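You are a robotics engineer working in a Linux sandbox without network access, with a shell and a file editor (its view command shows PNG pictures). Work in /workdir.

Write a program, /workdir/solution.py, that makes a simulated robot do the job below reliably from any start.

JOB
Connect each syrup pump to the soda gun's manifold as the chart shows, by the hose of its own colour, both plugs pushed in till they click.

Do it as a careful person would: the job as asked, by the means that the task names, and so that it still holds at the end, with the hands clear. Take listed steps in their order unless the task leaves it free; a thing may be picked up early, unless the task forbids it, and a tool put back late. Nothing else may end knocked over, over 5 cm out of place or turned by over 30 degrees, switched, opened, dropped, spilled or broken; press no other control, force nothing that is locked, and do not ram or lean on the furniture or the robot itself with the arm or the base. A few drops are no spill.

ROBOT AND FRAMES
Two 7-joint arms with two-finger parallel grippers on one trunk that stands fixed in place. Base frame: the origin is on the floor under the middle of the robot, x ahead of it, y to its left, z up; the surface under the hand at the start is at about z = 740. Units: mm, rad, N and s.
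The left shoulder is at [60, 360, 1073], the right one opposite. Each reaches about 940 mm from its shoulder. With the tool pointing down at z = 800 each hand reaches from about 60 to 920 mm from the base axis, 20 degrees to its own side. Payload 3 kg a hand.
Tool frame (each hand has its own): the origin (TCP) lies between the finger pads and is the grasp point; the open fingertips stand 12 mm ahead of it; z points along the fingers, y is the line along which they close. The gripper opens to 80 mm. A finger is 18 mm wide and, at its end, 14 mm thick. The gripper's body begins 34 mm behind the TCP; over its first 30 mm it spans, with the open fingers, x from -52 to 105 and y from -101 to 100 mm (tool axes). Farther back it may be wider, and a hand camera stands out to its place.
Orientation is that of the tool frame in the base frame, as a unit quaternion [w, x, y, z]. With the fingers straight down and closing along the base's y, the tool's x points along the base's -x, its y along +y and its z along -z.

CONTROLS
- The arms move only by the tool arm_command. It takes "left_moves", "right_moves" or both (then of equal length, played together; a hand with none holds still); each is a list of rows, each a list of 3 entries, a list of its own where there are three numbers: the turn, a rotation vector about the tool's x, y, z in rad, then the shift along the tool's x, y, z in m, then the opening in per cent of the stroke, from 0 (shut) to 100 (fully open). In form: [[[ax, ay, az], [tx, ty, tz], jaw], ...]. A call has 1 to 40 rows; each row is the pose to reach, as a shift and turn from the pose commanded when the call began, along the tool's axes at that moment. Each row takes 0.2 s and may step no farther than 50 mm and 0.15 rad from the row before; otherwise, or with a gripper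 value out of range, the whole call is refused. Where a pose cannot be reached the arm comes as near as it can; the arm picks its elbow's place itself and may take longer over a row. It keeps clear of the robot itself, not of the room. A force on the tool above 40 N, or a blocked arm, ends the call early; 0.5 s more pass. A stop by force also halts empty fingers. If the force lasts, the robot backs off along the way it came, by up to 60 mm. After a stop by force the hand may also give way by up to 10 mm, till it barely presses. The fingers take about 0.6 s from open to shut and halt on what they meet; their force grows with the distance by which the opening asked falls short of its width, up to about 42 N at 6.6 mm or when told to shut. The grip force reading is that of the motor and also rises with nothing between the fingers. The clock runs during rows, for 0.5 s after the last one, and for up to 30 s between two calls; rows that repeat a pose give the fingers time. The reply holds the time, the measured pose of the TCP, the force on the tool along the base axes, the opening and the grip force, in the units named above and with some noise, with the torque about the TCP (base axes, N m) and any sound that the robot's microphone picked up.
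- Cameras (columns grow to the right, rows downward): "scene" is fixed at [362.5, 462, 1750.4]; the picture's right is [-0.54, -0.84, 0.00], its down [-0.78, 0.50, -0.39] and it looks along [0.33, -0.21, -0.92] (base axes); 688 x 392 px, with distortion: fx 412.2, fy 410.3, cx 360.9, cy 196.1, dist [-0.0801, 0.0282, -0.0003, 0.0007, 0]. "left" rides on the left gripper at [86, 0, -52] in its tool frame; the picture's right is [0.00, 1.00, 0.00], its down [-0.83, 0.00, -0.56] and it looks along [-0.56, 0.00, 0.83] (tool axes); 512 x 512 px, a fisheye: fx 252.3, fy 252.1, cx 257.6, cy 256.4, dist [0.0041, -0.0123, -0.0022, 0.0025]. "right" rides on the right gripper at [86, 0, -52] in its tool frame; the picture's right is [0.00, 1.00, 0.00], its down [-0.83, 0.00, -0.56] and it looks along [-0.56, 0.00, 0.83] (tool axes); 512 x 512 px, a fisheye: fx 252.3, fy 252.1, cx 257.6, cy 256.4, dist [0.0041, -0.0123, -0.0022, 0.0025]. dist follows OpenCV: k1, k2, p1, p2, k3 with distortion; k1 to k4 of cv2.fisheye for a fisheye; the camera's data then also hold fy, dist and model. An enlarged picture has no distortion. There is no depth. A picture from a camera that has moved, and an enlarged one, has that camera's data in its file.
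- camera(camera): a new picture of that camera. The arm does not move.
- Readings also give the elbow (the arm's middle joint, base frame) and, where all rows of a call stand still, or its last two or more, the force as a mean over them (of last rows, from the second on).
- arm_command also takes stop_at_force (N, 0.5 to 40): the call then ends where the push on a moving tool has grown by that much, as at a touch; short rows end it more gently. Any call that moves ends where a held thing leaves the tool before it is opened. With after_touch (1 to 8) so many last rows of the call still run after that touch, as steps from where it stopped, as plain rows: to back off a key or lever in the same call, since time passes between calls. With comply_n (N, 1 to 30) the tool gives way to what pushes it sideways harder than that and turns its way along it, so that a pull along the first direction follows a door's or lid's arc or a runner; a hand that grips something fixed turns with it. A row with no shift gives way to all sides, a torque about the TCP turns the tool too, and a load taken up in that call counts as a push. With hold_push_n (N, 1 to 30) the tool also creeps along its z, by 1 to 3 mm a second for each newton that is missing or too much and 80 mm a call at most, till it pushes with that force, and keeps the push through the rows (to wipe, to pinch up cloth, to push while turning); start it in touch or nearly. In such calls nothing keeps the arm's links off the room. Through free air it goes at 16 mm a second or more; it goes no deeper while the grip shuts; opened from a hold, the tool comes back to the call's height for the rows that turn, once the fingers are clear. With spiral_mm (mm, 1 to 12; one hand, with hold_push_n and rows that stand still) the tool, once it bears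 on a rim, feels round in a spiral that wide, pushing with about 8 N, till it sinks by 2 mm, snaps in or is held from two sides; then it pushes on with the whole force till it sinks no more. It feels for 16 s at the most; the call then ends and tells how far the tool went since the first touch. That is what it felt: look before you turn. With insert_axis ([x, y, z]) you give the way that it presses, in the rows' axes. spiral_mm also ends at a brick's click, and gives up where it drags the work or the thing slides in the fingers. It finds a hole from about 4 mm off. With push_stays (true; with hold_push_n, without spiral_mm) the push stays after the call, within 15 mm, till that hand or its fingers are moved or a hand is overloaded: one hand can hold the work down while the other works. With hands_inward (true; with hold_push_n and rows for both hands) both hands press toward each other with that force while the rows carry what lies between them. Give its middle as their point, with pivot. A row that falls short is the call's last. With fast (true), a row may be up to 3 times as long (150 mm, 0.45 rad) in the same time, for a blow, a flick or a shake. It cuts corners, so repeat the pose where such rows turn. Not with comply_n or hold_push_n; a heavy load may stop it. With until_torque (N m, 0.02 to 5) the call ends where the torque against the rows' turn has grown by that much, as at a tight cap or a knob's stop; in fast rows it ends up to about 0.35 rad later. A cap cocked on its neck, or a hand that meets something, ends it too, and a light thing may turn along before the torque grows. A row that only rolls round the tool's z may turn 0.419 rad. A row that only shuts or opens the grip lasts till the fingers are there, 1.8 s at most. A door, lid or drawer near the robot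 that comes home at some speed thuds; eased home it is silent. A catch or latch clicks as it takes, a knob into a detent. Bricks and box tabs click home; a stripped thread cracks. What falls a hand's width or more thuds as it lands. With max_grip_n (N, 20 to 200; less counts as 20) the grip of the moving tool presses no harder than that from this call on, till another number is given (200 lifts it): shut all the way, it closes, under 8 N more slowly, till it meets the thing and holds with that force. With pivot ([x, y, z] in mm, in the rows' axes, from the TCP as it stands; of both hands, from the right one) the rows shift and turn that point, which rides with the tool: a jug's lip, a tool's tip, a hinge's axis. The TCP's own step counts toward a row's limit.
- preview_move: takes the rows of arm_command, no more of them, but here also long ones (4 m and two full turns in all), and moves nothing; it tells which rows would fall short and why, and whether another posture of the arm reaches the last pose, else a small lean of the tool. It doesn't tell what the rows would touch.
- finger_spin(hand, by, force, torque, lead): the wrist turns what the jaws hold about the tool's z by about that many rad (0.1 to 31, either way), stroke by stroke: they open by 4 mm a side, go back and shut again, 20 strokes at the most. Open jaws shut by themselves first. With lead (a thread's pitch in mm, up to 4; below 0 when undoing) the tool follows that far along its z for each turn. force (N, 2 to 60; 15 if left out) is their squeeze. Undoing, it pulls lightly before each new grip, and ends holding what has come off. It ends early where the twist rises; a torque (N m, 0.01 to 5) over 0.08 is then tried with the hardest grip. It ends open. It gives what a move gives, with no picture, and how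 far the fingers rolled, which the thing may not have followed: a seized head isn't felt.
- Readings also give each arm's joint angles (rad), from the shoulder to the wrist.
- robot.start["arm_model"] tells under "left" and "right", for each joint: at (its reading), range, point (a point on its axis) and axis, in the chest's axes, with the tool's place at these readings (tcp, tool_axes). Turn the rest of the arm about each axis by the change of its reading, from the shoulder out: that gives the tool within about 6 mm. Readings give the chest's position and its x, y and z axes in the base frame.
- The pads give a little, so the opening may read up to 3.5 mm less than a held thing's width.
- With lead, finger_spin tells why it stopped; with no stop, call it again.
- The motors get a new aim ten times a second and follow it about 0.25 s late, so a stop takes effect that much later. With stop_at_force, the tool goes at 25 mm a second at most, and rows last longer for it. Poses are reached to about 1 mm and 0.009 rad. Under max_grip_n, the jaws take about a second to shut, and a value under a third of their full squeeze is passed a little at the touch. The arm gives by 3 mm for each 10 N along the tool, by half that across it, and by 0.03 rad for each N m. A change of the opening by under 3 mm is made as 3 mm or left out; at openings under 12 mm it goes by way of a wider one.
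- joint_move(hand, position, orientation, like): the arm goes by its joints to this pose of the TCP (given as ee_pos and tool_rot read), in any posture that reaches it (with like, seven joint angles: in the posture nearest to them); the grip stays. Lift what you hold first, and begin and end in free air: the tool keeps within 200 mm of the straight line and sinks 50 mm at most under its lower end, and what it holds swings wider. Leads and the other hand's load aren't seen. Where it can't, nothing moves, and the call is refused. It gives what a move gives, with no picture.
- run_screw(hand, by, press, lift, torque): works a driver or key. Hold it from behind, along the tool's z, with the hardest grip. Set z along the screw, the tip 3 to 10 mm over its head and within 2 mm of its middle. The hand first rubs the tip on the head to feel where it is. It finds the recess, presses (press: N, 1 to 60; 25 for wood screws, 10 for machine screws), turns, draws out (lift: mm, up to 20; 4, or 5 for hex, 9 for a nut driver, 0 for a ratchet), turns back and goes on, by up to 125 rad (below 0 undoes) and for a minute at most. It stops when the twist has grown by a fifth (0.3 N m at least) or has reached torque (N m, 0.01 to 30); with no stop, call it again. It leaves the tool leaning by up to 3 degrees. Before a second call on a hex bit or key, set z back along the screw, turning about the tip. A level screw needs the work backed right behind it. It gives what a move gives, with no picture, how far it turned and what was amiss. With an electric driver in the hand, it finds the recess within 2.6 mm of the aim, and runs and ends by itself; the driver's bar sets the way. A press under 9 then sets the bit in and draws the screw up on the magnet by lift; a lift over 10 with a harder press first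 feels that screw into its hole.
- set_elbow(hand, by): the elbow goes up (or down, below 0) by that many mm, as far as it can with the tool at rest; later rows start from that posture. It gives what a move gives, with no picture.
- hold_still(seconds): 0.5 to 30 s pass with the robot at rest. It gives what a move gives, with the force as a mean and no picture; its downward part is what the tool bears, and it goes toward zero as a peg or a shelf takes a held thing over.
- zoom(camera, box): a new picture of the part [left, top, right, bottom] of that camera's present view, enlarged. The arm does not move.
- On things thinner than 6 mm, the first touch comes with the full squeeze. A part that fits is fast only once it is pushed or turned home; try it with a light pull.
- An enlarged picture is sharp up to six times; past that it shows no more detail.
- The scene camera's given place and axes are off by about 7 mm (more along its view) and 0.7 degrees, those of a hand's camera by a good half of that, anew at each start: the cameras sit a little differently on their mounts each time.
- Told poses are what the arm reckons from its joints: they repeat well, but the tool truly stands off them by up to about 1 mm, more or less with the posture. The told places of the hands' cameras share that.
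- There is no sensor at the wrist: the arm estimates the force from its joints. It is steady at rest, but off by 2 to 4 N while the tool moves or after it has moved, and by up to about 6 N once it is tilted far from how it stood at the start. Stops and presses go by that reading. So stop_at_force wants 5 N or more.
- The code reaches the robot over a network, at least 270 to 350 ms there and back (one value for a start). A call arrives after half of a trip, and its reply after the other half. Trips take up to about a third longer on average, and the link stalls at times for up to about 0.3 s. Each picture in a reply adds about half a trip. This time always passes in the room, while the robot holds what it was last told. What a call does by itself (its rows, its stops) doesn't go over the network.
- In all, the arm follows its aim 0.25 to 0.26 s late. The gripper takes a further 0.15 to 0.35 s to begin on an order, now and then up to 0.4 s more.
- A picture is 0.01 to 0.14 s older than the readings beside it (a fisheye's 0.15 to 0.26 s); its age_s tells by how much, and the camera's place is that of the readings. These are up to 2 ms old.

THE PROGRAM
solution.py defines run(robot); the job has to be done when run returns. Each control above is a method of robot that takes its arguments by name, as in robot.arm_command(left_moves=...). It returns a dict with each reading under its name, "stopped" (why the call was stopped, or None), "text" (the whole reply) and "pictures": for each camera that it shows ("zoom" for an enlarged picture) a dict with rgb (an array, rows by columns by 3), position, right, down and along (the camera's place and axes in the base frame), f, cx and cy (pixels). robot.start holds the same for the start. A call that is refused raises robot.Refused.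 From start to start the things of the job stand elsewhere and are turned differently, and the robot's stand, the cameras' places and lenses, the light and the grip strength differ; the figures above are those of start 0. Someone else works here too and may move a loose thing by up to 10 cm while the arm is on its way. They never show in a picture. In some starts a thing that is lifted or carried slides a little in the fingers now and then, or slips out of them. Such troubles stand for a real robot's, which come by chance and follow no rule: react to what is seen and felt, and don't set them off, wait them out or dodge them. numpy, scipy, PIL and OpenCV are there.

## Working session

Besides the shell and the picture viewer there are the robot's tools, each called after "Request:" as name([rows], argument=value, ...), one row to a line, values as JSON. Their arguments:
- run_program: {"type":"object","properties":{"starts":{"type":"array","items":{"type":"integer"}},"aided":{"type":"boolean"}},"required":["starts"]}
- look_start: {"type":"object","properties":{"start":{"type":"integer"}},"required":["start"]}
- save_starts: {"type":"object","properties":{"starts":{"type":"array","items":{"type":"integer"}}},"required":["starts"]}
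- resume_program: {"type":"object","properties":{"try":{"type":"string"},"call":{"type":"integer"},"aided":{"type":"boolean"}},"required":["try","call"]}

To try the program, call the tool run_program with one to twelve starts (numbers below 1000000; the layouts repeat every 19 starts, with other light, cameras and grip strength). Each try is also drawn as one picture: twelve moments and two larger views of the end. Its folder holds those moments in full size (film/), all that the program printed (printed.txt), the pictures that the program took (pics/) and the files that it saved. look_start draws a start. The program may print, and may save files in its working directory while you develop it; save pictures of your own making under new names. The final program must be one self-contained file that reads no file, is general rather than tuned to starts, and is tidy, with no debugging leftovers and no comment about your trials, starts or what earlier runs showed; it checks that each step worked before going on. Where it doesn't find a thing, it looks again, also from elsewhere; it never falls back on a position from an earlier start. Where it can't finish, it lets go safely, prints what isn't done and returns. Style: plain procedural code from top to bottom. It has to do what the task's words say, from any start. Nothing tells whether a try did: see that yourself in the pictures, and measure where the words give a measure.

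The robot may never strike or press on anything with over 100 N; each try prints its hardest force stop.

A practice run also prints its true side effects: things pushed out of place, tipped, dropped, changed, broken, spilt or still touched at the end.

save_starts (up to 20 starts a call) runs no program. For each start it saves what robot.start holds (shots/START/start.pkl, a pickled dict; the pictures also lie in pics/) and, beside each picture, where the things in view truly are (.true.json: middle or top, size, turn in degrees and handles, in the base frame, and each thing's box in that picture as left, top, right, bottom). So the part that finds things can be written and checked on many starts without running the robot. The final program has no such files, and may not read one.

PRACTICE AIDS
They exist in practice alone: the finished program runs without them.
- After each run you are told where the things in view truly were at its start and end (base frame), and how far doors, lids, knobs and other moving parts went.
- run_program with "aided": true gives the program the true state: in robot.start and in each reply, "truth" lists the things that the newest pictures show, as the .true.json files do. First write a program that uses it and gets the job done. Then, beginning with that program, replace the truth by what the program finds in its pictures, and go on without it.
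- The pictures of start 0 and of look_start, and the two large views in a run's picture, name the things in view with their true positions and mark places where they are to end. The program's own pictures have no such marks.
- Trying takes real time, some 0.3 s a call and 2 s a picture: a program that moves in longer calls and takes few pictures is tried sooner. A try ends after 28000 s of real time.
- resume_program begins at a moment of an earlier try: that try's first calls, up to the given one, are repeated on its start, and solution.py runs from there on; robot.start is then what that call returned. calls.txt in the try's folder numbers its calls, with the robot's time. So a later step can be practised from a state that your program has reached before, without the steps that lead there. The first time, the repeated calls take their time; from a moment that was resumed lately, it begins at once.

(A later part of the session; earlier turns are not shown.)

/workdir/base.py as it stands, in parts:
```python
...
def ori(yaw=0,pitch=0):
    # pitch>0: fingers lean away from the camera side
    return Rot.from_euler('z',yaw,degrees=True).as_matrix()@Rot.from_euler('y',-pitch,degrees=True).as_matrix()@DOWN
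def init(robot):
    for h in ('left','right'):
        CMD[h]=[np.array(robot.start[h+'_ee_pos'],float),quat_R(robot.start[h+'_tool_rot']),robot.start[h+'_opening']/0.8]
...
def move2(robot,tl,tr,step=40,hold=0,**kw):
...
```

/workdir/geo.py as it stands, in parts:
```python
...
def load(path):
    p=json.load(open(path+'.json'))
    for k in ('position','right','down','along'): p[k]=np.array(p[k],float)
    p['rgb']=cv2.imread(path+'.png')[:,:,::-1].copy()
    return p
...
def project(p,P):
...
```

View /workdir/v/a.png

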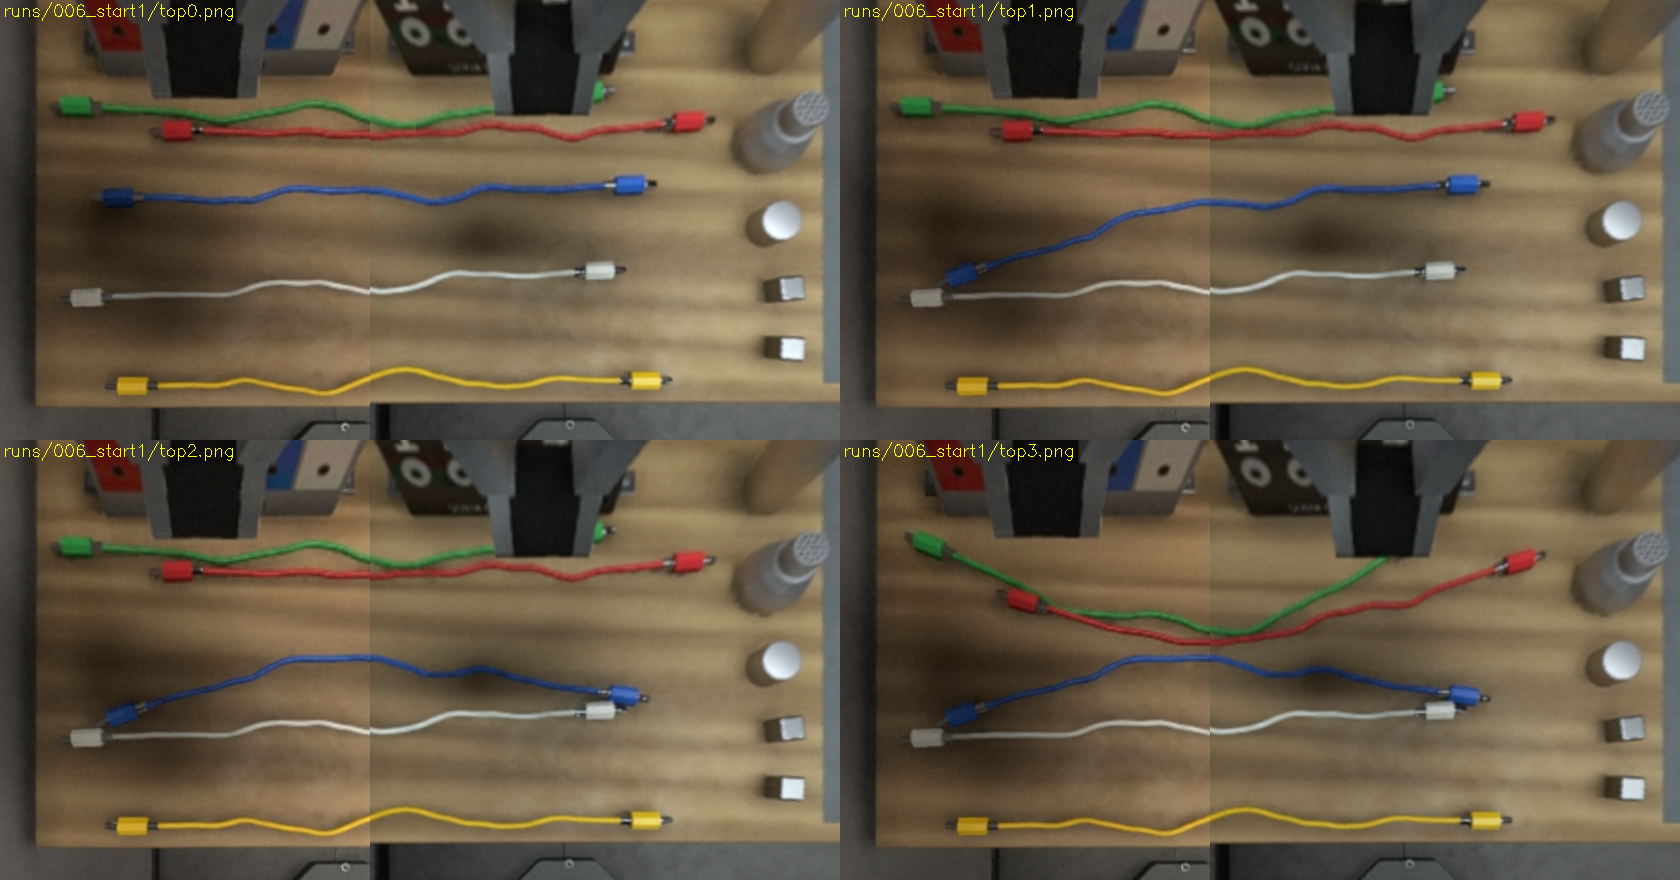

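View /workdir/v/b.png

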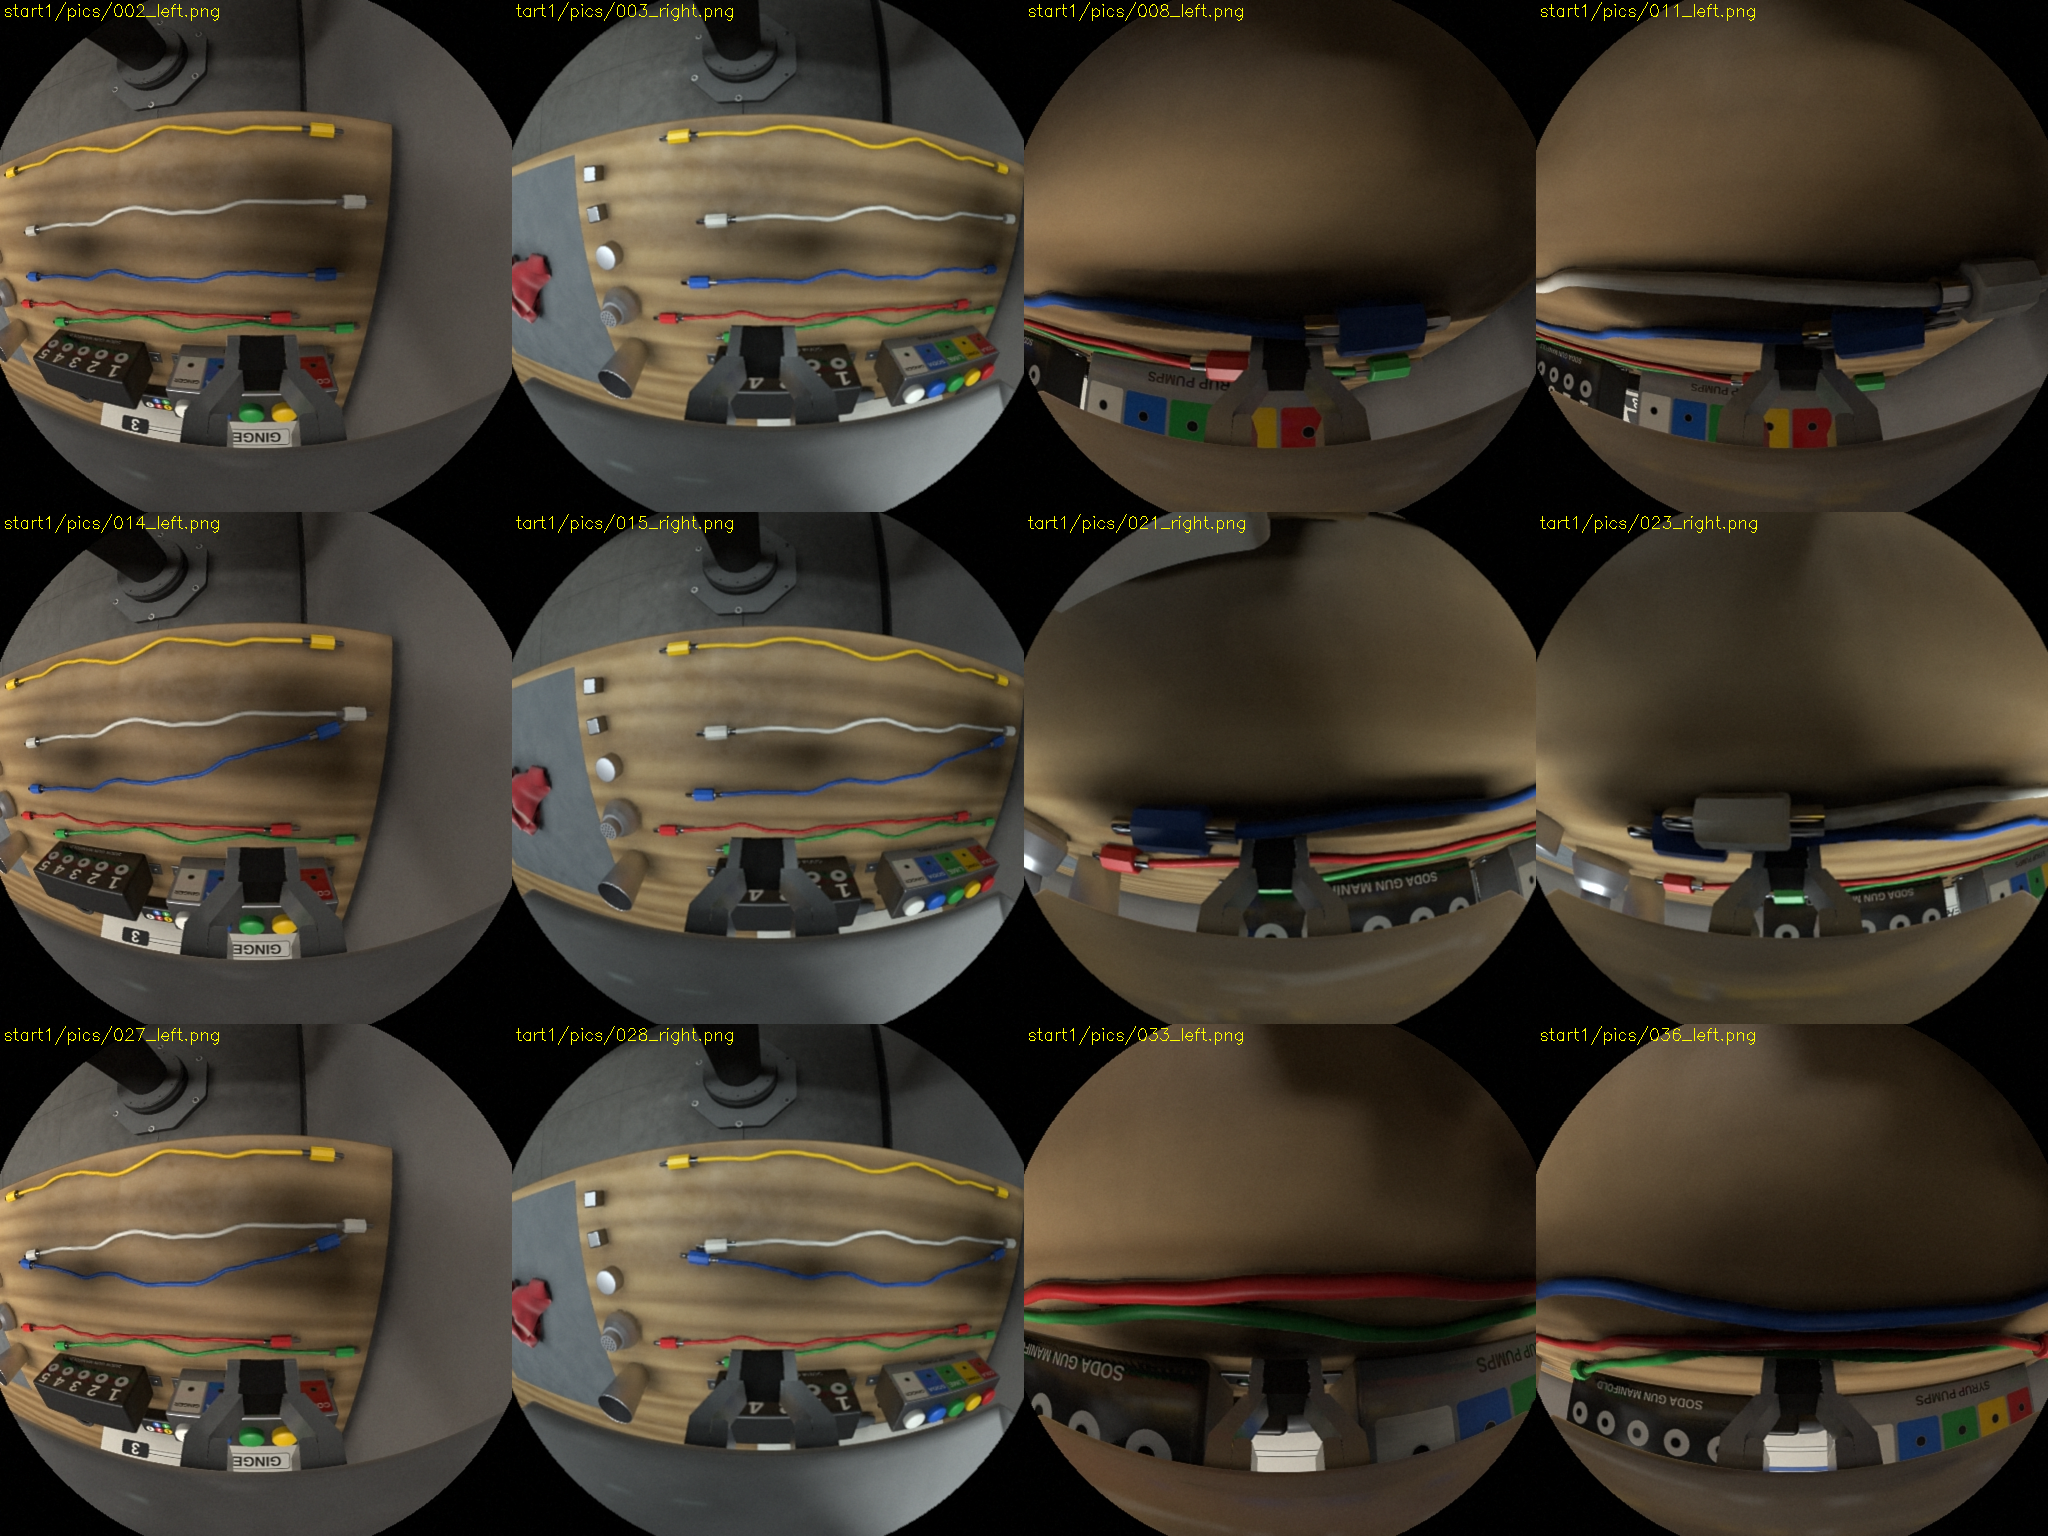

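```bash
cd /workdir; cat > t1.py <<'E'
from geo import *
import pickle
def find_corner(pics):
    xs=np.arange(150,900,2.); ys=np.arange(-100,900,2.)
    P=np.stack(list(np.meshgrid(xs,ys,indexing='ij'))+[np.full((len(xs),len(ys)),740.)],-1)
    p=pics['left']; m=project(p,P).astype(np.float32)
    im=cv2.remap(p['rgb'],m[...,0],m[...,1],cv2.INTER_LINEAR).astype(np.float32)
    ok=(np.hypot(m[...,0]-p['cx'],m[...,1]-p['cy'])<255)
    w=np.log((im[...,0]+8)/(im[...,2]+8))
    th,_=cv2.threshold(np.clip(w[ok]*200,0,255).astype(np.uint8)[None],0,1,cv2.THRESH_OTSU)
    s=np.where(ok,np.where(w*200>th,1.,-0.5),0)
    c=np.cumsum(np.cumsum(s[::-1],0)[::-1],1)
    i,j=np.unravel_index(np.argmax(c),c.shape)
    return xs[i],ys[j],th
if __name__=='__main__':
  for i in range(19):
    print(i,find_corner(pickle.load(open(f'shots/{i}/start.pkl','rb'))['pictures']))
E
python3 t1.py
```

```text
0 (np.float64(400.0), np.float64(604.0), 81.0)
1 (np.float64(418.0), np.float64(606.0), 71.0)
2 (np.float64(388.0), np.float64(556.0), 49.0)
3 (np.float64(438.0), np.float64(552.0), 61.0)
4 (np.float64(354.0), np.float64(604.0), 77.0)
5 (np.float64(444.0), np.float64(608.0), 73.0)
6 (np.float64(342.0), np.float64(566.0), 59.0)
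7 (np.float64(378.0), np.float64(650.0), 66.0)
8 (np.float64(342.0), np.float64(554.0), 65.0)
9 (np.float64(280.0), np.float64(660.0), 67.0)
10 (np.float64(348.0), np.float64(558.0), 48.0)
11 (np.float64(340.0), np.float64(610.0), 53.0)
12 (np.float64(386.0), np.float64(604.0), 60.0)
13 (np.float64(442.0), np.float64(564.0), 77.0)
14 (np.float64(334.0), np.float64(604.0), 86.0)
15 (np.float64(388.0), np.float64(558.0), 77.0)
16 (np.float64(346.0), np.float64(656.0), 65.0)
17 (np.float64(388.0), np.float64(612.0), 78.0)
18 (np.float64(380.0), np.float64(556.0), 50.0)
```

```bash
cd /workdir; cat base.py geo.py > solution.py; cat >> solution.py <<'E'
REF={'steel cap':(625,-125),'strainer top':(710,-125),'cobbler shaker':(805,-125)}
def offs(truth):
    for t in truth:
        n=t['name']
        if n=='steel cube': ref=(502,-135) if t['yaw']<-90 else (560,-135)
        elif n in REF: ref=REF[n]
        else: continue
        return np.array([t['centre'][0]-ref[0],t['centre'][1]-ref[1],0.])
def run(robot):
    init(robot)
    o=offs(robot.start['truth']); print(o)
    out=[('start',robot.start,o)]
    def both(tag,d,z,yaw,pitch,dy=0,jaw=100,yl=410,yr=120):
        move2(robot,(o+[782-d,yl+dy,z],ori(yaw,pitch),jaw),(o+[782-d,yr+dy,z],ori(yaw,pitch),jaw))
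        for h in ('left','right'):
            r=robot.camera(camera=h); out.append((tag,h,r))
    both('survey',130,980,0,-20,yl=430,yr=110)
    both('chart',120,1060,0,25,yl=400,yr=110)
    r=robot.zoom(camera='left',box=[130,150,350,370]); out.append(('chartz','left',r))
    both('c1',130,860,0,20)
    both('c2',60,835,0,20)
    both('c3',110,860,30,5,dy=-30)
    both('c4',110,860,-30,5,dy=30)
    both('c5',60,910,0,-10)
    pickle.dump(out,open('out.pkl','wb'))
E
```

```text
(no output)
```

Request:
run_program(starts=[0,2,4,6,8,9,10,13,15,18], aided=true)

```text
start 0: the program ran to its end; ended at 25 s after 22 calls; force stops 0; side effects: none; picture: runs/007_start0/film.png
truly, at the start (base frame, mm): red hose middle [690.0, 201.0, 744.0]; red hose plug middle [654.0, 451.0, 748.0], turned 8.0 degrees; red hose plug middle [726.0, -50.0, 748.0], turned -172.0 degrees; yellow hose middle [508.0, 312.0, 744.0]; yellow hose plug middle [517.0, 565.0, 748.0], turned -2.0 degrees; yellow hose plug middle [500.0, 59.0, 748.0], turned 178.0 degrees; green hose middle [728.0, 289.0, 744.0]; green hose plug middle [713.0, 541.0, 748.0], turned 4.0 degrees; green hose plug middle [744.0, 36.0, 748.0], turned -176.0 degrees; blue hose middle [525.0, 221.0, 744.0]; blue hose plug middle [544.0, 473.0, 748.0], turned -4.0 degrees; blue hose plug middle [505.0, -31.0, 748.0], turned 176.0 degrees; white hose middle [615.0, 224.0, 744.0]; white hose plug middle [587.0, 475.0, 748.0], turned 6.0 degrees; white hose plug middle [642.0, -28.0, 748.0], turned -174.0 degrees; steel cap middle [625.0, -125.0, 752.0], turned 90.0 degrees
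truly, at the end (base frame, mm): red hose middle [690.0, 201.0, 744.0]; red hose plug middle [654.0, 451.0, 748.0], turned 8.0 degrees; red hose plug middle [726.0, -50.0, 748.0], turned -172.0 degrees; yellow hose middle [508.0, 312.0, 744.0]; yellow hose plug middle [517.0, 565.0, 748.0], turned -2.0 degrees; yellow hose plug middle [500.0, 59.0, 748.0], turned 178.0 degrees; green hose middle [728.0, 289.0, 744.0]; green hose plug middle [713.0, 541.0, 748.0], turned 4.0 degrees; green hose plug middle [744.0, 36.0, 748.0], turned -176.0 degrees; blue hose middle [525.0, 221.0, 744.0]; blue hose plug middle [544.0, 473.0, 748.0], turned -4.0 degrees; blue hose plug middle [505.0, -31.0, 748.0], turned 176.0 degrees; white hose middle [615.0, 224.0, 744.0]; white hose plug middle [587.0, 475.0, 748.0], turned 6.0 degrees; white hose plug middle [642.0, -28.0, 748.0], turned -174.0 degrees; soda gun middle [912.0, 219.0, 757.0], turned -90.0 degrees
[0. 0. 0.]
left -> [652. 430. 980.] got [651.5, 429.9, 979.8] F [-1.3, 1.9, -0.7] open 80.1 0.0 stop None t 2.7 [-0.11, 0.44, 0.005, 1.653, -0.038, 1.396, -0.091] [268.1, 383.0, 1324.1]
right -> [652. 110. 980.] got [645.5, 95.0, 984.3] F [-1.2, 0.1, 0.2] open 80.1 0.0 stop None t 2.7 [0.571, 1.141, 0.133, 0.457, 0.07, 1.798, 0.649] [325.0, -177.0, 1130.0]
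left -> [ 662.  400. 1060.] got [661.8, 399.7, 1060.3] F [-0.9, 0.0, -1.4] open 80.1 0.0 stop None t 6.4 [-0.101, 0.01, 0.035, 2.239, 0.054, 0.459, -0.108] [145.0, 366.0, 1388.0]
right -> [ 662.  110. 1060.] got [652.3, 95.0, 1063.9] F [-0.8, 0.3, -0.4] open 80.1 0.0 stop None t 6.4 [0.752, 0.452, -0.061, 1.578, -0.387, 0.78, 0.939] [218.0, -218.9, 1321.0]
left -> [652. 410. 860.] got [651.2, 409.5, 860.3] F [-0.9, -0.4, 0.4] open 80.1 0.3 stop None t 10.2 [-0.133, 0.394, 0.056, 2.293, 0.091, 0.106, -0.175] [255.9, 382.1, 1332.8]
right -> [652. 120. 860.] got [649.4, 105.2, 864.6] F [-1.9, 0.4, 0.3] open 80.1 0.1 stop None t 10.2 [0.745, 0.756, -0.066, 1.587, -0.398, 0.534, 1.019] [267.0, -177.0, 1246.9]
left -> [722. 410. 835.] got [721.6, 410.4, 835.1] F [-0.7, 0.5, 0.4] open 80.1 0.1 stop None t 13.3 [-0.099, 0.592, 0.028, 2.019, 0.073, 0.18, -0.148] [304.0, 382.0, 1289.0]
right -> [722. 120. 835.] got [719.8, 105.7, 841.6] F [-1.1, -0.9, 0.0] open 80.1 0.1 stop None t 13.3 [0.663, 0.977, -0.035, 1.25, -0.342, 0.63, 0.897] [304.0, -172.0, 1180.9]
left -> [672. 380. 860.] got [671.0, 379.7, 860.0] F [-0.4, 0.8, 0.0] open 80.1 0.0 stop None t 16.5 [0.187, 0.469, -0.215, 2.047, 0.099, 0.562, 0.443] [274.0, 337.1, 1318.0]
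right -> [672.  90. 860.] got [669.2, 75.2, 864.9] F [-0.8, 1.0, -0.3] open 80.1 0.1 stop None t 16.5 [0.445, 0.817, 0.232, 1.433, -0.271, 0.799, 0.248] [310.1, -220.0, 1231.0]
left -> [672. 440. 860.] got [671.6, 440.0, 860.2] F [-0.7, -0.4, -1.9] open 80.1 0.1 stop None t 21.1 [-0.18, 0.473, 0.045, 2.021, 0.059, 0.579, -0.714] [274.3, 394.9, 1317.0]
right -> [672. 150. 860.] got [669.5, 134.0, 865.0] F [-0.6, -0.1, 0.4] open 80.1 0.1 stop None t 21.1 [0.7, 0.986, 0.003, 1.087, -0.129, 1.018, 1.292] [296.1, -160.9, 1179.0]
left -> [722. 410. 910.] got [711.9, 415.8, 900.6] F [0.3, 1.4, -0.5] open 80.1 0.0 stop None t 24.1 [-0.028, 0.578, -0.063, 1.67, 0.026, 1.019, -0.201] [300.9, 372.0, 1292.9]
right -> [722. 120. 910.] got [701.1, 114.8, 898.9] F [-0.3, 0.3, 0.1] open 80.1 0.0 stop None t 24.1 [0.602, 1.292, 0.115, 0.422, -0.08, 1.471, 0.824] [323.8, -167.9, 1082.0]

start 2: the program ran to its end; ended at 22 s after 22 calls; force stops 0; side effects: none; picture: runs/007_start2/film.png
truly, at the start (base frame, mm): red hose middle [562.0, 140.0, 746.0]; red hose plug middle [621.0, 384.0, 749.0], turned -20.0 degrees; red hose plug middle [527.0, -111.0, 748.0], turned 172.0 degrees; yellow hose middle [429.0, 239.0, 744.0]; yellow hose plug middle [426.0, 492.0, 748.0], turned 1.0 degrees; yellow hose plug middle [432.0, -14.0, 748.0], turned -179.0 degrees; green hose middle [642.0, 189.0, 745.0]; green hose plug middle [659.0, 439.0, 748.0], turned 4.0 degrees; green hose plug middle [575.0, -53.0, 748.0], turned 158.0 degrees; blue hose middle [500.0, 248.0, 744.0]; blue hose plug middle [491.0, 501.0, 748.0], turned 2.0 degrees; blue hose plug middle [508.0, -5.0, 748.0], turned -178.0 degrees; white hose middle [620.0, 154.0, 744.0]; white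 hose plug middle [541.0, 394.0, 748.0], turned 18.0 degrees; white hose plug middle [695.0, -88.0, 748.0], turned -164.0 degrees; strainer top middle [660.0, -175.0, 767.0], turned 90.0 degrees
truly, at the end (base frame, mm): red hose middle [562.0, 140.0, 746.0]; red hose plug middle [621.0, 384.0, 749.0], turned -20.0 degrees; red hose plug middle [527.0, -111.0, 748.0], turned 172.0 degrees; yellow hose middle [429.0, 239.0, 744.0]; yellow hose plug middle [426.0, 492.0, 748.0], turned 1.0 degrees; yellow hose plug middle [432.0, -14.0, 748.0], turned -179.0 degrees; green hose middle [642.0, 189.0, 745.0]; green hose plug middle [659.0, 439.0, 748.0], turned 4.0 degrees; green hose plug middle [575.0, -53.0, 748.0], turned 158.0 degrees; blue hose middle [500.0, 248.0, 744.0]; blue hose plug middle [491.0, 501.0, 748.0], turned 2.0 degrees; blue hose plug middle [508.0, -5.0, 748.0], turned -178.0 degrees; white hose middle [620.0, 154.0, 744.0]; white hose plug middle [541.0, 394.0, 748.0], turned 18.0 degrees; white hose plug middle [695.0, -88.0, 748.0], turned -164.0 degrees; soda gun middle [862.0, 169.0, 757.0], turned -90.0 degrees
[-50. -50.   0.]
left -> [602. 380. 980.] got [602.6, 379.8, 979.8] F [-1.4, 0.3, 0.2] open 80.1 0.0 stop None t 1.9 [0.009, 0.284, -0.045, 1.887, 0.0, 1.319, -0.04] [227.8, 362.0, 1353.0]
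right -> [602.  60. 980.] got [601.9, 60.2, 980.8] F [0.7, 3.6, -0.9] open 80.1 0.1 stop None t 1.9 [0.499, 0.723, 0.154, 1.213, 0.105, 1.496, 0.609] [291.0, -220.1, 1256.3]
left -> [ 612.  350. 1060.] got [611.8, 349.9, 1060.7] F [1.5, -0.5, 2.2] open 80.1 0.0 stop None t 5.2 [0.031, -0.138, -0.014, 2.414, -0.023, 0.429, 0.038] [98.9, 359.8, 1397.0]
right -> [ 612.   60. 1060.] got [611.9, 60.0, 1059.8] F [1.7, -0.9, -0.8] open 80.1 0.1 stop None t 5.2 [0.696, 0.298, -0.003, 1.806, -0.415, 0.737, 0.962] [192.0, -250.0, 1351.1]
left -> [602. 360. 860.] got [602.7, 359.4, 861.1] F [0.4, -1.7, 1.3] open 80.1 0.1 stop None t 8.8 [-0.002, 0.295, 0.003, 2.468, 0.009, 0.03, -0.007] [230.9, 360.1, 1351.1]
right -> [602.  70. 860.] got [601.8, 70.1, 860.5] F [1.6, 1.4, -0.2] open 80.1 0.1 stop None t 8.8 [0.71, 0.614, -0.031, 1.836, -0.464, 0.459, 1.082] [251.1, -198.9, 1284.0]
left -> [672. 360. 835.] got [672.9, 359.7, 834.8] F [-1.7, -2.1, 1.6] open 80.1 0.1 stop None t 11.2 [0.002, 0.492, 0.0, 2.211, 0.007, 0.093, -0.005] [281.9, 359.9, 1311.9]
right -> [672.  70. 835.] got [672.2, 69.7, 835.2] F [3.2, 2.5, -2.9] open 80.1 0.1 stop None t 11.2 [0.63, 0.803, -0.003, 1.574, -0.41, 0.515, 0.96] [290.0, -192.9, 1233.0]
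left -> [622. 330. 860.] got [622.2, 330.7, 860.6] F [2.4, -0.6, 1.7] open 80.1 0.0 stop None t 14.1 [0.291, 0.358, -0.225, 2.232, 0.061, 0.485, 0.557] [244.0, 323.8, 1341.1]
right -> [622.  40. 860.] got [621.8, 40.2, 860.4] F [1.8, 2.9, -1.3] open 80.1 0.1 stop None t 14.1 [0.349, 0.674, 0.302, 1.714, -0.29, 0.707, 0.269] [294.0, -248.0, 1270.9]
left -> [622. 390. 860.] got [621.9, 389.4, 860.2] F [-0.4, -2.2, 2.0] open 80.1 0.1 stop None t 17.8 [-0.087, 0.349, 0.03, 2.232, 0.08, 0.487, -0.654] [244.9, 374.0, 1341.9]
right -> [622. 100. 860.] got [622.1, 99.5, 859.5] F [2.0, 2.4, -1.5] open 80.1 0.0 stop None t 17.8 [0.651, 0.78, 0.061, 1.466, -0.161, 0.871, 1.326] [280.0, -186.0, 1238.8]
left -> [672. 360. 910.] got [671.7, 359.4, 910.0] F [0.5, -0.9, 1.6] open 80.1 0.0 stop None t 20.9 [0.07, 0.471, -0.079, 1.813, 0.042, 1.035, -0.026] [277.0, 351.0, 1316.9]
right -> [672.  70. 910.] got [672.3, 69.6, 909.9] F [1.7, 4.0, -0.5] open 80.1 0.1 stop None t 20.9 [0.459, 0.948, 0.227, 1.019, -0.087, 1.33, 0.628] [324.0, -208.9, 1191.8]

start 4: the program ran to its end; ended at 22 s after 22 calls; force stops 0; side effects: none; picture: runs/007_start4/film.png
truly, at the start (base frame, mm): red hose middle [647.0, 213.0, 746.0]; red hose plug middle [602.0, 461.0, 749.0], turned 14.0 degrees; red hose plug middle [684.0, -37.0, 748.0], turned -172.0 degrees; yellow hose middle [410.0, 192.0, 744.0]; yellow hose plug middle [425.0, 444.0, 748.0], turned -3.0 degrees; yellow hose plug middle [396.0, -61.0, 748.0], turned 177.0 degrees; green hose middle [624.0, 285.0, 745.0]; green hose plug middle [625.0, 537.0, 749.0], turned -3.0 degrees; green hose plug middle [611.0, 33.0, 748.0], turned 172.0 degrees; blue hose middle [443.0, 309.0, 744.0]; blue hose plug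 middle [440.0, 562.0, 748.0], turned 1.0 degrees; blue hose plug middle [446.0, 56.0, 748.0], turned -179.0 degrees; white hose middle [514.0, 292.0, 744.0]; white hose plug middle [536.0, 544.0, 748.0], turned -5.0 degrees; white hose plug middle [491.0, 40.0, 748.0], turned 175.0 degrees; cobbler shaker middle [705.0, -125.0, 790.0], turned 90.0 degrees
truly, at the end (base frame, mm): red hose middle [647.0, 213.0, 746.0]; red hose plug middle [602.0, 461.0, 749.0], turned 14.0 degrees; red hose plug middle [684.0, -37.0, 748.0], turned -172.0 degrees; yellow hose middle [410.0, 192.0, 744.0]; yellow hose plug middle [425.0, 444.0, 748.0], turned -3.0 degrees; yellow hose plug middle [396.0, -61.0, 748.0], turned 177.0 degrees; green hose middle [624.0, 285.0, 745.0]; green hose plug middle [625.0, 537.0, 749.0], turned -3.0 degrees; green hose plug middle [611.0, 33.0, 748.0], turned 172.0 degrees; blue hose middle [443.0, 309.0, 744.0]; blue hose plug middle [440.0, 562.0, 748.0], turned 1.0 degrees; blue hose plug middle [446.0, 56.0, 748.0], turned -179.0 degrees; white hose middle [514.0, 292.0, 744.0]; white hose plug middle [536.0, 544.0, 748.0], turned -5.0 degrees; white hose plug middle [491.0, 40.0, 748.0], turned 175.0 degrees; soda gun middle [812.0, 219.0, 757.0], turned -90.0 degrees
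[-100.    0.    0.]
left -> [552. 430. 980.] got [552.3, 429.4, 980.3] F [1.0, 1.2, -0.2] open 79.9 0.1 stop None t 1.7 [-0.14, 0.155, 0.014, 2.068, -0.047, 1.265, -0.103] [189.0, 377.1, 1372.0]
right -> [552. 110. 980.] got [551.7, 109.5, 980.5] F [-0.2, -1.4, 0.3] open 79.9 0.0 stop None t 1.7 [0.59, 0.682, 0.157, 1.285, 0.131, 1.447, 0.691] [271.2, -204.1, 1267.1]
left -> [ 562.  400. 1060.] got [562.4, 399.6, 1060.0] F [0.3, 2.0, 2.5] open 79.9 0.0 stop None t 5.1 [-0.103, -0.279, 0.024, 2.56, 0.084, 0.428, -0.145] [53.1, 357.1, 1399.0]
right -> [ 562.  110. 1060.] got [561.3, 110.2, 1059.6] F [-2.5, 0.9, -0.5] open 79.9 0.1 stop None t 5.1 [0.813, 0.293, -0.009, 1.806, -0.449, 0.78, 1.089] [177.0, -237.0, 1352.1]
left -> [552. 410. 860.] got [552.2, 409.8, 860.4] F [1.6, 0.2, 1.5] open 79.9 0.0 stop None t 8.9 [-0.161, 0.209, 0.129, 2.606, 0.428, -0.023, -0.469] [205.9, 372.9, 1365.0]
right -> [552. 120. 860.] got [552.2, 119.9, 859.1] F [-1.7, 1.4, -0.9] open 79.9 0.1 stop None t 8.9 [0.822, 0.611, -0.035, 1.834, -0.497, 0.497, 1.216] [231.1, -180.2, 1285.0]
left -> [622. 410. 835.] got [622.1, 409.5, 835.5] F [1.1, 0.6, 1.8] open 79.9 0.1 stop None t 11.2 [-0.061, 0.407, 0.023, 2.367, 0.361, 0.024, -0.405] [260.0, 370.0, 1330.8]
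right -> [622. 120. 835.] got [621.2, 119.6, 834.7] F [-2.1, 1.3, 0.4] open 79.9 0.1 stop None t 11.2 [0.737, 0.785, -0.014, 1.6, -0.445, 0.534, 1.091] [269.0, -171.0, 1238.0]
left -> [572. 380. 860.] got [571.7, 379.6, 860.5] F [0.2, 1.8, 1.0] open 79.9 0.1 stop None t 14.1 [0.476, 0.274, -0.48, 2.407, 0.195, 0.426, 0.367] [216.0, 321.8, 1357.1]
right -> [572.  90. 860.] got [571.3, 89.7, 860.2] F [-0.8, 0.7, -0.9] open 79.9 0.0 stop None t 14.1 [0.45, 0.649, 0.302, 1.754, -0.309, 0.691, 0.387] [278.0, -227.1, 1276.8]
left -> [572. 440. 860.] got [572.2, 439.7, 860.0] F [0.0, 1.2, 0.7] open 79.9 0.1 stop None t 18.0 [0.084, 0.265, -0.227, 2.379, 0.258, 0.449, -0.888] [221.0, 365.0, 1357.0]
right -> [572. 150. 860.] got [571.8, 149.8, 859.8] F [-2.4, -0.4, 0.2] open 79.9 0.2 stop None t 18.0 [0.747, 0.773, 0.066, 1.477, -0.171, 0.878, 1.428] [262.1, -166.0, 1241.0]
left -> [622. 410. 910.] got [621.6, 409.4, 910.3] F [-0.2, -0.1, -0.2] open 79.9 0.0 stop None t 21.0 [0.239, 0.361, -0.339, 2.016, 0.126, 0.965, -0.171] [245.9, 343.0, 1341.1]
right -> [622. 120. 910.] got [621.9, 119.5, 910.0] F [-0.9, -0.5, 2.4] open 79.9 0.1 stop None t 21.0 [0.531, 0.895, 0.243, 1.117, -0.08, 1.281, 0.724] [306.1, -193.0, 1208.2]

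start 6: the program ran to its end; ended at 22 s after 22 calls; force stops 0; side effects: none; picture: runs/007_start6/film.png
truly, at the start (base frame, mm): red hose middle [537.0, 195.0, 744.0]; red hose plug middle [537.0, 448.0, 748.0], turned 0.0 degrees; red hose plug middle [537.0, -58.0, 748.0], turned -180.0 degrees; yellow hose middle [393.0, 183.0, 744.0]; yellow hose plug middle [409.0, 436.0, 748.0], turned -4.0 degrees; yellow hose plug middle [377.0, -69.0, 748.0], turned 176.0 degrees; green hose middle [650.0, 188.0, 744.0]; green hose plug middle [643.0, 441.0, 748.0], turned 2.0 degrees; green hose plug middle [658.0, -65.0, 748.0], turned -178.0 degrees; blue hose middle [438.0, 170.0, 744.0]; blue hose plug middle [452.0, 423.0, 748.0], turned -3.0 degrees; blue hose plug middle [424.0, -82.0, 748.0], turned 177.0 degrees; white hose middle [490.0, 254.0, 744.0]; white hose plug middle [494.0, 507.0, 748.0], turned -1.0 degrees; white hose plug middle [486.0, 2.0, 748.0], turned 179.0 degrees; cobbler shaker middle [705.0, -175.0, 790.0], turned 90.0 degrees
truly, at the end (base frame, mm): red hose middle [537.0, 195.0, 744.0]; red hose plug middle [537.0, 448.0, 748.0], turned 0.0 degrees; red hose plug middle [537.0, -58.0, 748.0], turned -180.0 degrees; yellow hose middle [393.0, 183.0, 744.0]; yellow hose plug middle [409.0, 436.0, 748.0], turned -4.0 degrees; yellow hose plug middle [377.0, -69.0, 748.0], turned 176.0 degrees; green hose middle [650.0, 188.0, 744.0]; green hose plug middle [643.0, 441.0, 748.0], turned 2.0 degrees; green hose plug middle [658.0, -65.0, 748.0], turned -178.0 degrees; blue hose middle [438.0, 170.0, 744.0]; blue hose plug middle [452.0, 423.0, 748.0], turned -3.0 degrees; blue hose plug middle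 [424.0, -82.0, 748.0], turned 177.0 degrees; white hose middle [490.0, 254.0, 744.0]; white hose plug middle [494.0, 507.0, 748.0], turned -1.0 degrees; white hose plug middle [486.0, 2.0, 748.0], turned 179.0 degrees; soda gun middle [812.0, 169.0, 757.0], turned -90.0 degrees
[-100.  -50.    0.]
left -> [552. 380. 980.] got [552.0, 379.5, 979.0] F [-1.0, 0.1, 0.5] open 80.0 0.2 stop None t 1.7 [-0.066, 0.145, 0.033, 2.086, -0.016, 1.265, -0.026] [186.8, 366.1, 1374.1]
right -> [552.  60. 980.] got [551.7, 60.4, 979.8] F [-0.4, -0.9, 0.5] open 80.0 0.0 stop None t 1.7 [0.531, 0.562, 0.148, 1.48, 0.134, 1.382, 0.625] [258.1, -229.0, 1297.0]
left -> [ 562.  350. 1060.] got [560.9, 349.7, 1060.1] F [0.8, 1.8, -1.1] open 80.0 0.1 stop None t 4.9 [-0.038, -0.288, 0.063, 2.574, 0.016, 0.417, 0.012] [48.8, 354.0, 1399.0]
right -> [ 562.   60. 1060.] got [562.1, 60.0, 1060.2] F [0.8, 0.5, 0.1] open 80.0 0.2 stop None t 4.9 [0.717, 0.19, 0.026, 1.951, -0.452, 0.721, 1.04] [164.9, -266.1, 1368.0]
left -> [552. 360. 860.] got [551.8, 359.8, 860.0] F [-0.4, 0.2, -1.5] open 80.0 0.0 stop None t 8.4 [-0.017, 0.204, 0.002, 2.634, -0.08, -0.049, 0.061] [205.0, 362.0, 1366.1]
right -> [552.  70. 860.] got [551.7, 69.8, 859.9] F [0.2, -0.6, 0.7] open 80.0 0.0 stop None t 8.4 [0.745, 0.527, -0.023, 1.983, -0.559, 0.421, 1.216] [230.9, -205.1, 1305.0]
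left -> [622. 360. 835.] got [622.4, 359.5, 835.4] F [0.4, 1.5, -0.7] open 80.0 0.0 stop None t 10.8 [-0.019, 0.4, 0.007, 2.391, -0.073, -0.002, 0.058] [259.1, 362.9, 1332.0]
right -> [622.  70. 835.] got [622.0, 69.9, 834.3] F [0.1, -0.4, -0.8] open 80.0 0.0 stop None t 10.8 [0.661, 0.702, -0.002, 1.758, -0.501, 0.45, 1.091] [271.0, -196.1, 1261.0]
left -> [572. 330. 860.] got [571.7, 329.5, 859.9] F [1.6, 0.6, -0.1] open 80.0 0.1 stop None t 13.8 [0.281, 0.25, -0.206, 2.409, 0.0, 0.417, 0.606] [215.2, 332.9, 1358.8]
right -> [572.  40. 860.] got [571.1, 39.4, 860.4] F [-0.6, -0.3, 0.4] open 80.0 0.2 stop None t 13.8 [0.339, 0.574, 0.34, 1.895, -0.325, 0.634, 0.354] [273.8, -254.9, 1296.0]
left -> [572. 390. 860.] got [571.8, 389.8, 859.9] F [0.8, -0.2, -0.9] open 80.0 0.1 stop None t 17.4 [-0.087, 0.243, 0.026, 2.407, 0.108, 0.421, -0.688] [215.9, 370.9, 1360.0]
right -> [572. 100. 860.] got [571.8, 100.0, 860.0] F [0.0, -1.1, 1.6] open 80.0 0.0 stop None t 17.4 [0.66, 0.67, 0.101, 1.665, -0.206, 0.789, 1.407] [261.1, -193.9, 1270.1]
left -> [622. 360. 910.] got [621.4, 359.3, 910.3] F [0.4, 0.6, 0.1] open 80.0 0.1 stop None t 21.0 [0.066, 0.337, -0.068, 2.025, 0.024, 0.955, -0.014] [242.0, 354.0, 1344.0]
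right -> [622.  70. 910.] got [621.8, 70.7, 910.2] F [-1.1, -1.4, 1.1] open 80.0 0.1 stop None t 21.0 [0.429, 0.771, 0.278, 1.342, -0.093, 1.192, 0.688] [303.0, -224.1, 1243.9]

start 8: the program ran to its end; ended at 24 s after 22 calls; force stops 0; side effects: none; picture: runs/007_start8/film.png
truly, at the start (base frame, mm): red hose middle [539.0, 230.0, 744.0]; red hose plug middle [549.0, 483.0, 748.0], turned -2.0 degrees; red hose plug middle [529.0, -23.0, 748.0], turned 178.0 degrees; yellow hose middle [406.0, 158.0, 744.0]; yellow hose plug middle [417.0, 410.0, 748.0], turned -2.0 degrees; yellow hose plug middle [395.0, -95.0, 748.0], turned 178.0 degrees; green hose middle [618.0, 244.0, 744.0]; green hose plug middle [625.0, 497.0, 748.0], turned -2.0 degrees; green hose plug middle [610.0, -9.0, 748.0], turned 178.0 degrees; blue hose middle [463.0, 131.0, 744.0]; blue hose plug middle [466.0, 384.0, 748.0], turned 0.0 degrees; blue hose plug middle [461.0, -122.0, 748.0], turned 180.0 degrees; white hose middle [494.0, 238.0, 744.0]; white hose plug middle [510.0, 491.0, 748.0], turned -4.0 degrees; white hose plug middle [477.0, -14.0, 748.0], turned 176.0 degrees; steel cap middle [525.0, -175.0, 752.0], turned 90.0 degrees
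truly, at the end (base frame, mm): red hose middle [539.0, 230.0, 744.0]; red hose plug middle [549.0, 483.0, 748.0], turned -2.0 degrees; red hose plug middle [529.0, -23.0, 748.0], turned 178.0 degrees; yellow hose middle [406.0, 158.0, 744.0]; yellow hose plug middle [417.0, 410.0, 748.0], turned -2.0 degrees; yellow hose plug middle [395.0, -95.0, 748.0], turned 178.0 degrees; green hose middle [618.0, 244.0, 744.0]; green hose plug middle [625.0, 497.0, 748.0], turned -2.0 degrees; green hose plug middle [610.0, -9.0, 748.0], turned 178.0 degrees; blue hose middle [463.0, 131.0, 744.0]; blue hose plug middle [466.0, 384.0, 748.0], turned 0.0 degrees; blue hose plug middle [461.0, -122.0, 748.0], turned 180.0 degrees; white hose middle [494.0, 238.0, 744.0]; white hose plug middle [510.0, 491.0, 748.0], turned -4.0 degrees; white hose plug middle [477.0, -14.0, 748.0], turned 176.0 degrees; soda gun middle [812.0, 169.0, 757.0], turned -90.0 degrees
[-100.  -50.    0.]
left -> [552. 380. 980.] got [551.4, 379.6, 980.5] F [-0.3, -0.3, -1.0] open 80.0 0.1 stop None t 2.2 [-0.147, 0.138, 0.115, 2.093, -0.03, 1.258, -0.014] [185.0, 368.9, 1374.9]
right -> [552.  60. 980.] got [550.9, 60.1, 981.3] F [0.5, -0.6, -0.1] open 80.0 0.2 stop None t 2.2 [0.569, 0.555, 0.101, 1.482, 0.159, 1.388, 0.607] [255.0, -226.2, 1298.2]
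left -> [ 562.  350. 1060.] got [562.1, 349.7, 1059.7] F [0.4, 0.4, -0.1] open 80.0 0.1 stop None t 6.0 [-0.112, -0.284, 0.138, 2.564, 0.058, 0.429, -0.016] [51.0, 348.1, 1398.9]
right -> [ 562.   60. 1060.] got [562.3, 60.0, 1060.0] F [0.3, -0.7, 2.0] open 80.0 0.1 stop None t 6.0 [0.766, 0.192, -0.024, 1.951, -0.442, 0.719, 1.038] [163.0, -262.9, 1367.1]
left -> [552. 360. 860.] got [551.9, 359.2, 859.3] F [0.1, 1.3, 0.7] open 80.0 0.2 stop None t 9.4 [-0.051, 0.208, 0.01, 2.63, -0.209, -0.051, 0.164] [205.9, 367.0, 1365.0]
right -> [552.  70. 860.] got [551.6, 70.2, 860.1] F [-0.4, 0.9, -0.3] open 80.0 0.0 stop None t 9.4 [0.778, 0.527, -0.058, 1.988, -0.522, 0.41, 1.19] [227.2, -202.0, 1305.0]
left -> [622. 360. 835.] got [621.2, 359.7, 835.8] F [2.1, 1.6, -0.6] open 80.0 0.1 stop None t 12.3 [-0.058, 0.4, 0.026, 2.393, -0.194, -0.003, 0.152] [258.9, 369.0, 1331.9]
right -> [622.  70. 835.] got [622.1, 69.7, 835.2] F [0.4, 0.5, 1.3] open 80.0 0.0 stop None t 12.3 [0.688, 0.7, -0.03, 1.763, -0.463, 0.44, 1.063] [268.0, -192.8, 1262.0]
left -> [572. 330. 860.] got [572.3, 329.7, 860.3] F [0.1, -0.3, -1.4] open 80.0 0.2 stop None t 15.9 [0.169, 0.246, -0.103, 2.405, -0.058, 0.422, 0.644] [215.9, 341.9, 1359.9]
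right -> [572.  40. 860.] got [572.5, 39.9, 860.2] F [-0.1, -0.3, 0.3] open 80.0 0.0 stop None t 15.9 [0.368, 0.571, 0.311, 1.894, -0.298, 0.63, 0.339] [271.9, -251.0, 1296.0]
left -> [572. 390. 860.] got [571.9, 389.7, 859.5] F [0.0, -0.5, 0.7] open 80.0 0.0 stop None t 19.6 [-0.185, 0.248, 0.119, 2.405, 0.051, 0.421, -0.639] [216.0, 379.0, 1359.0]
right -> [572. 100. 860.] got [572.3, 100.2, 860.7] F [-0.2, -0.7, 1.3] open 80.0 0.1 stop None t 19.6 [0.681, 0.668, 0.075, 1.663, -0.178, 0.791, 1.388] [259.1, -191.1, 1270.1]
left -> [622. 360. 910.] got [621.7, 359.3, 909.9] F [0.5, 0.1, -0.7] open 80.0 0.1 stop None t 23.1 [-0.026, 0.337, 0.03, 2.023, -0.016, 0.956, 0.012] [242.1, 362.2, 1344.0]
right -> [622.  70. 910.] got [621.7, 70.1, 910.3] F [-1.1, 0.0, 0.5] open 80.0 0.1 stop None t 23.1 [0.449, 0.766, 0.25, 1.346, -0.075, 1.189, 0.675] [299.9, -222.1, 1245.1]

start 9: the program ran to its end; ended at 25 s after 22 calls; force stops 0; side effects: none; picture: runs/007_start9/film.png
truly, at the start (base frame, mm): red hose middle [419.0, 236.0, 744.0]; red hose plug middle [473.0, 483.0, 748.0], turned -12.0 degrees; red hose plug middle [366.0, -11.0, 748.0], turned 170.0 degrees; yellow hose middle [347.0, 334.0, 744.0]; yellow hose plug middle [351.0, 587.0, 748.0], turned -1.0 degrees; yellow hose plug middle [344.0, 81.0, 748.0], turned 179.0 degrees; green hose middle [545.0, 247.0, 744.0]; green hose plug middle [583.0, 496.0, 748.0], turned -1.0 degrees; green hose plug middle [491.0, 0.0, 748.0], turned 171.0 degrees; blue hose middle [407.0, 341.0, 746.0]; blue hose plug middle [405.0, 593.0, 748.0], turned -2.0 degrees; blue hose plug middle [445.0, 93.0, 749.0], turned -162.0 degrees; white hose middle [526.0, 355.0, 746.0]; white hose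 plug middle [490.0, 604.0, 749.0], turned 2.0 degrees; white hose plug middle [616.0, 122.0, 749.0], turned -149.0 degrees; steel cube middle [410.0, -85.0, 752.0], turned -84.0 degrees
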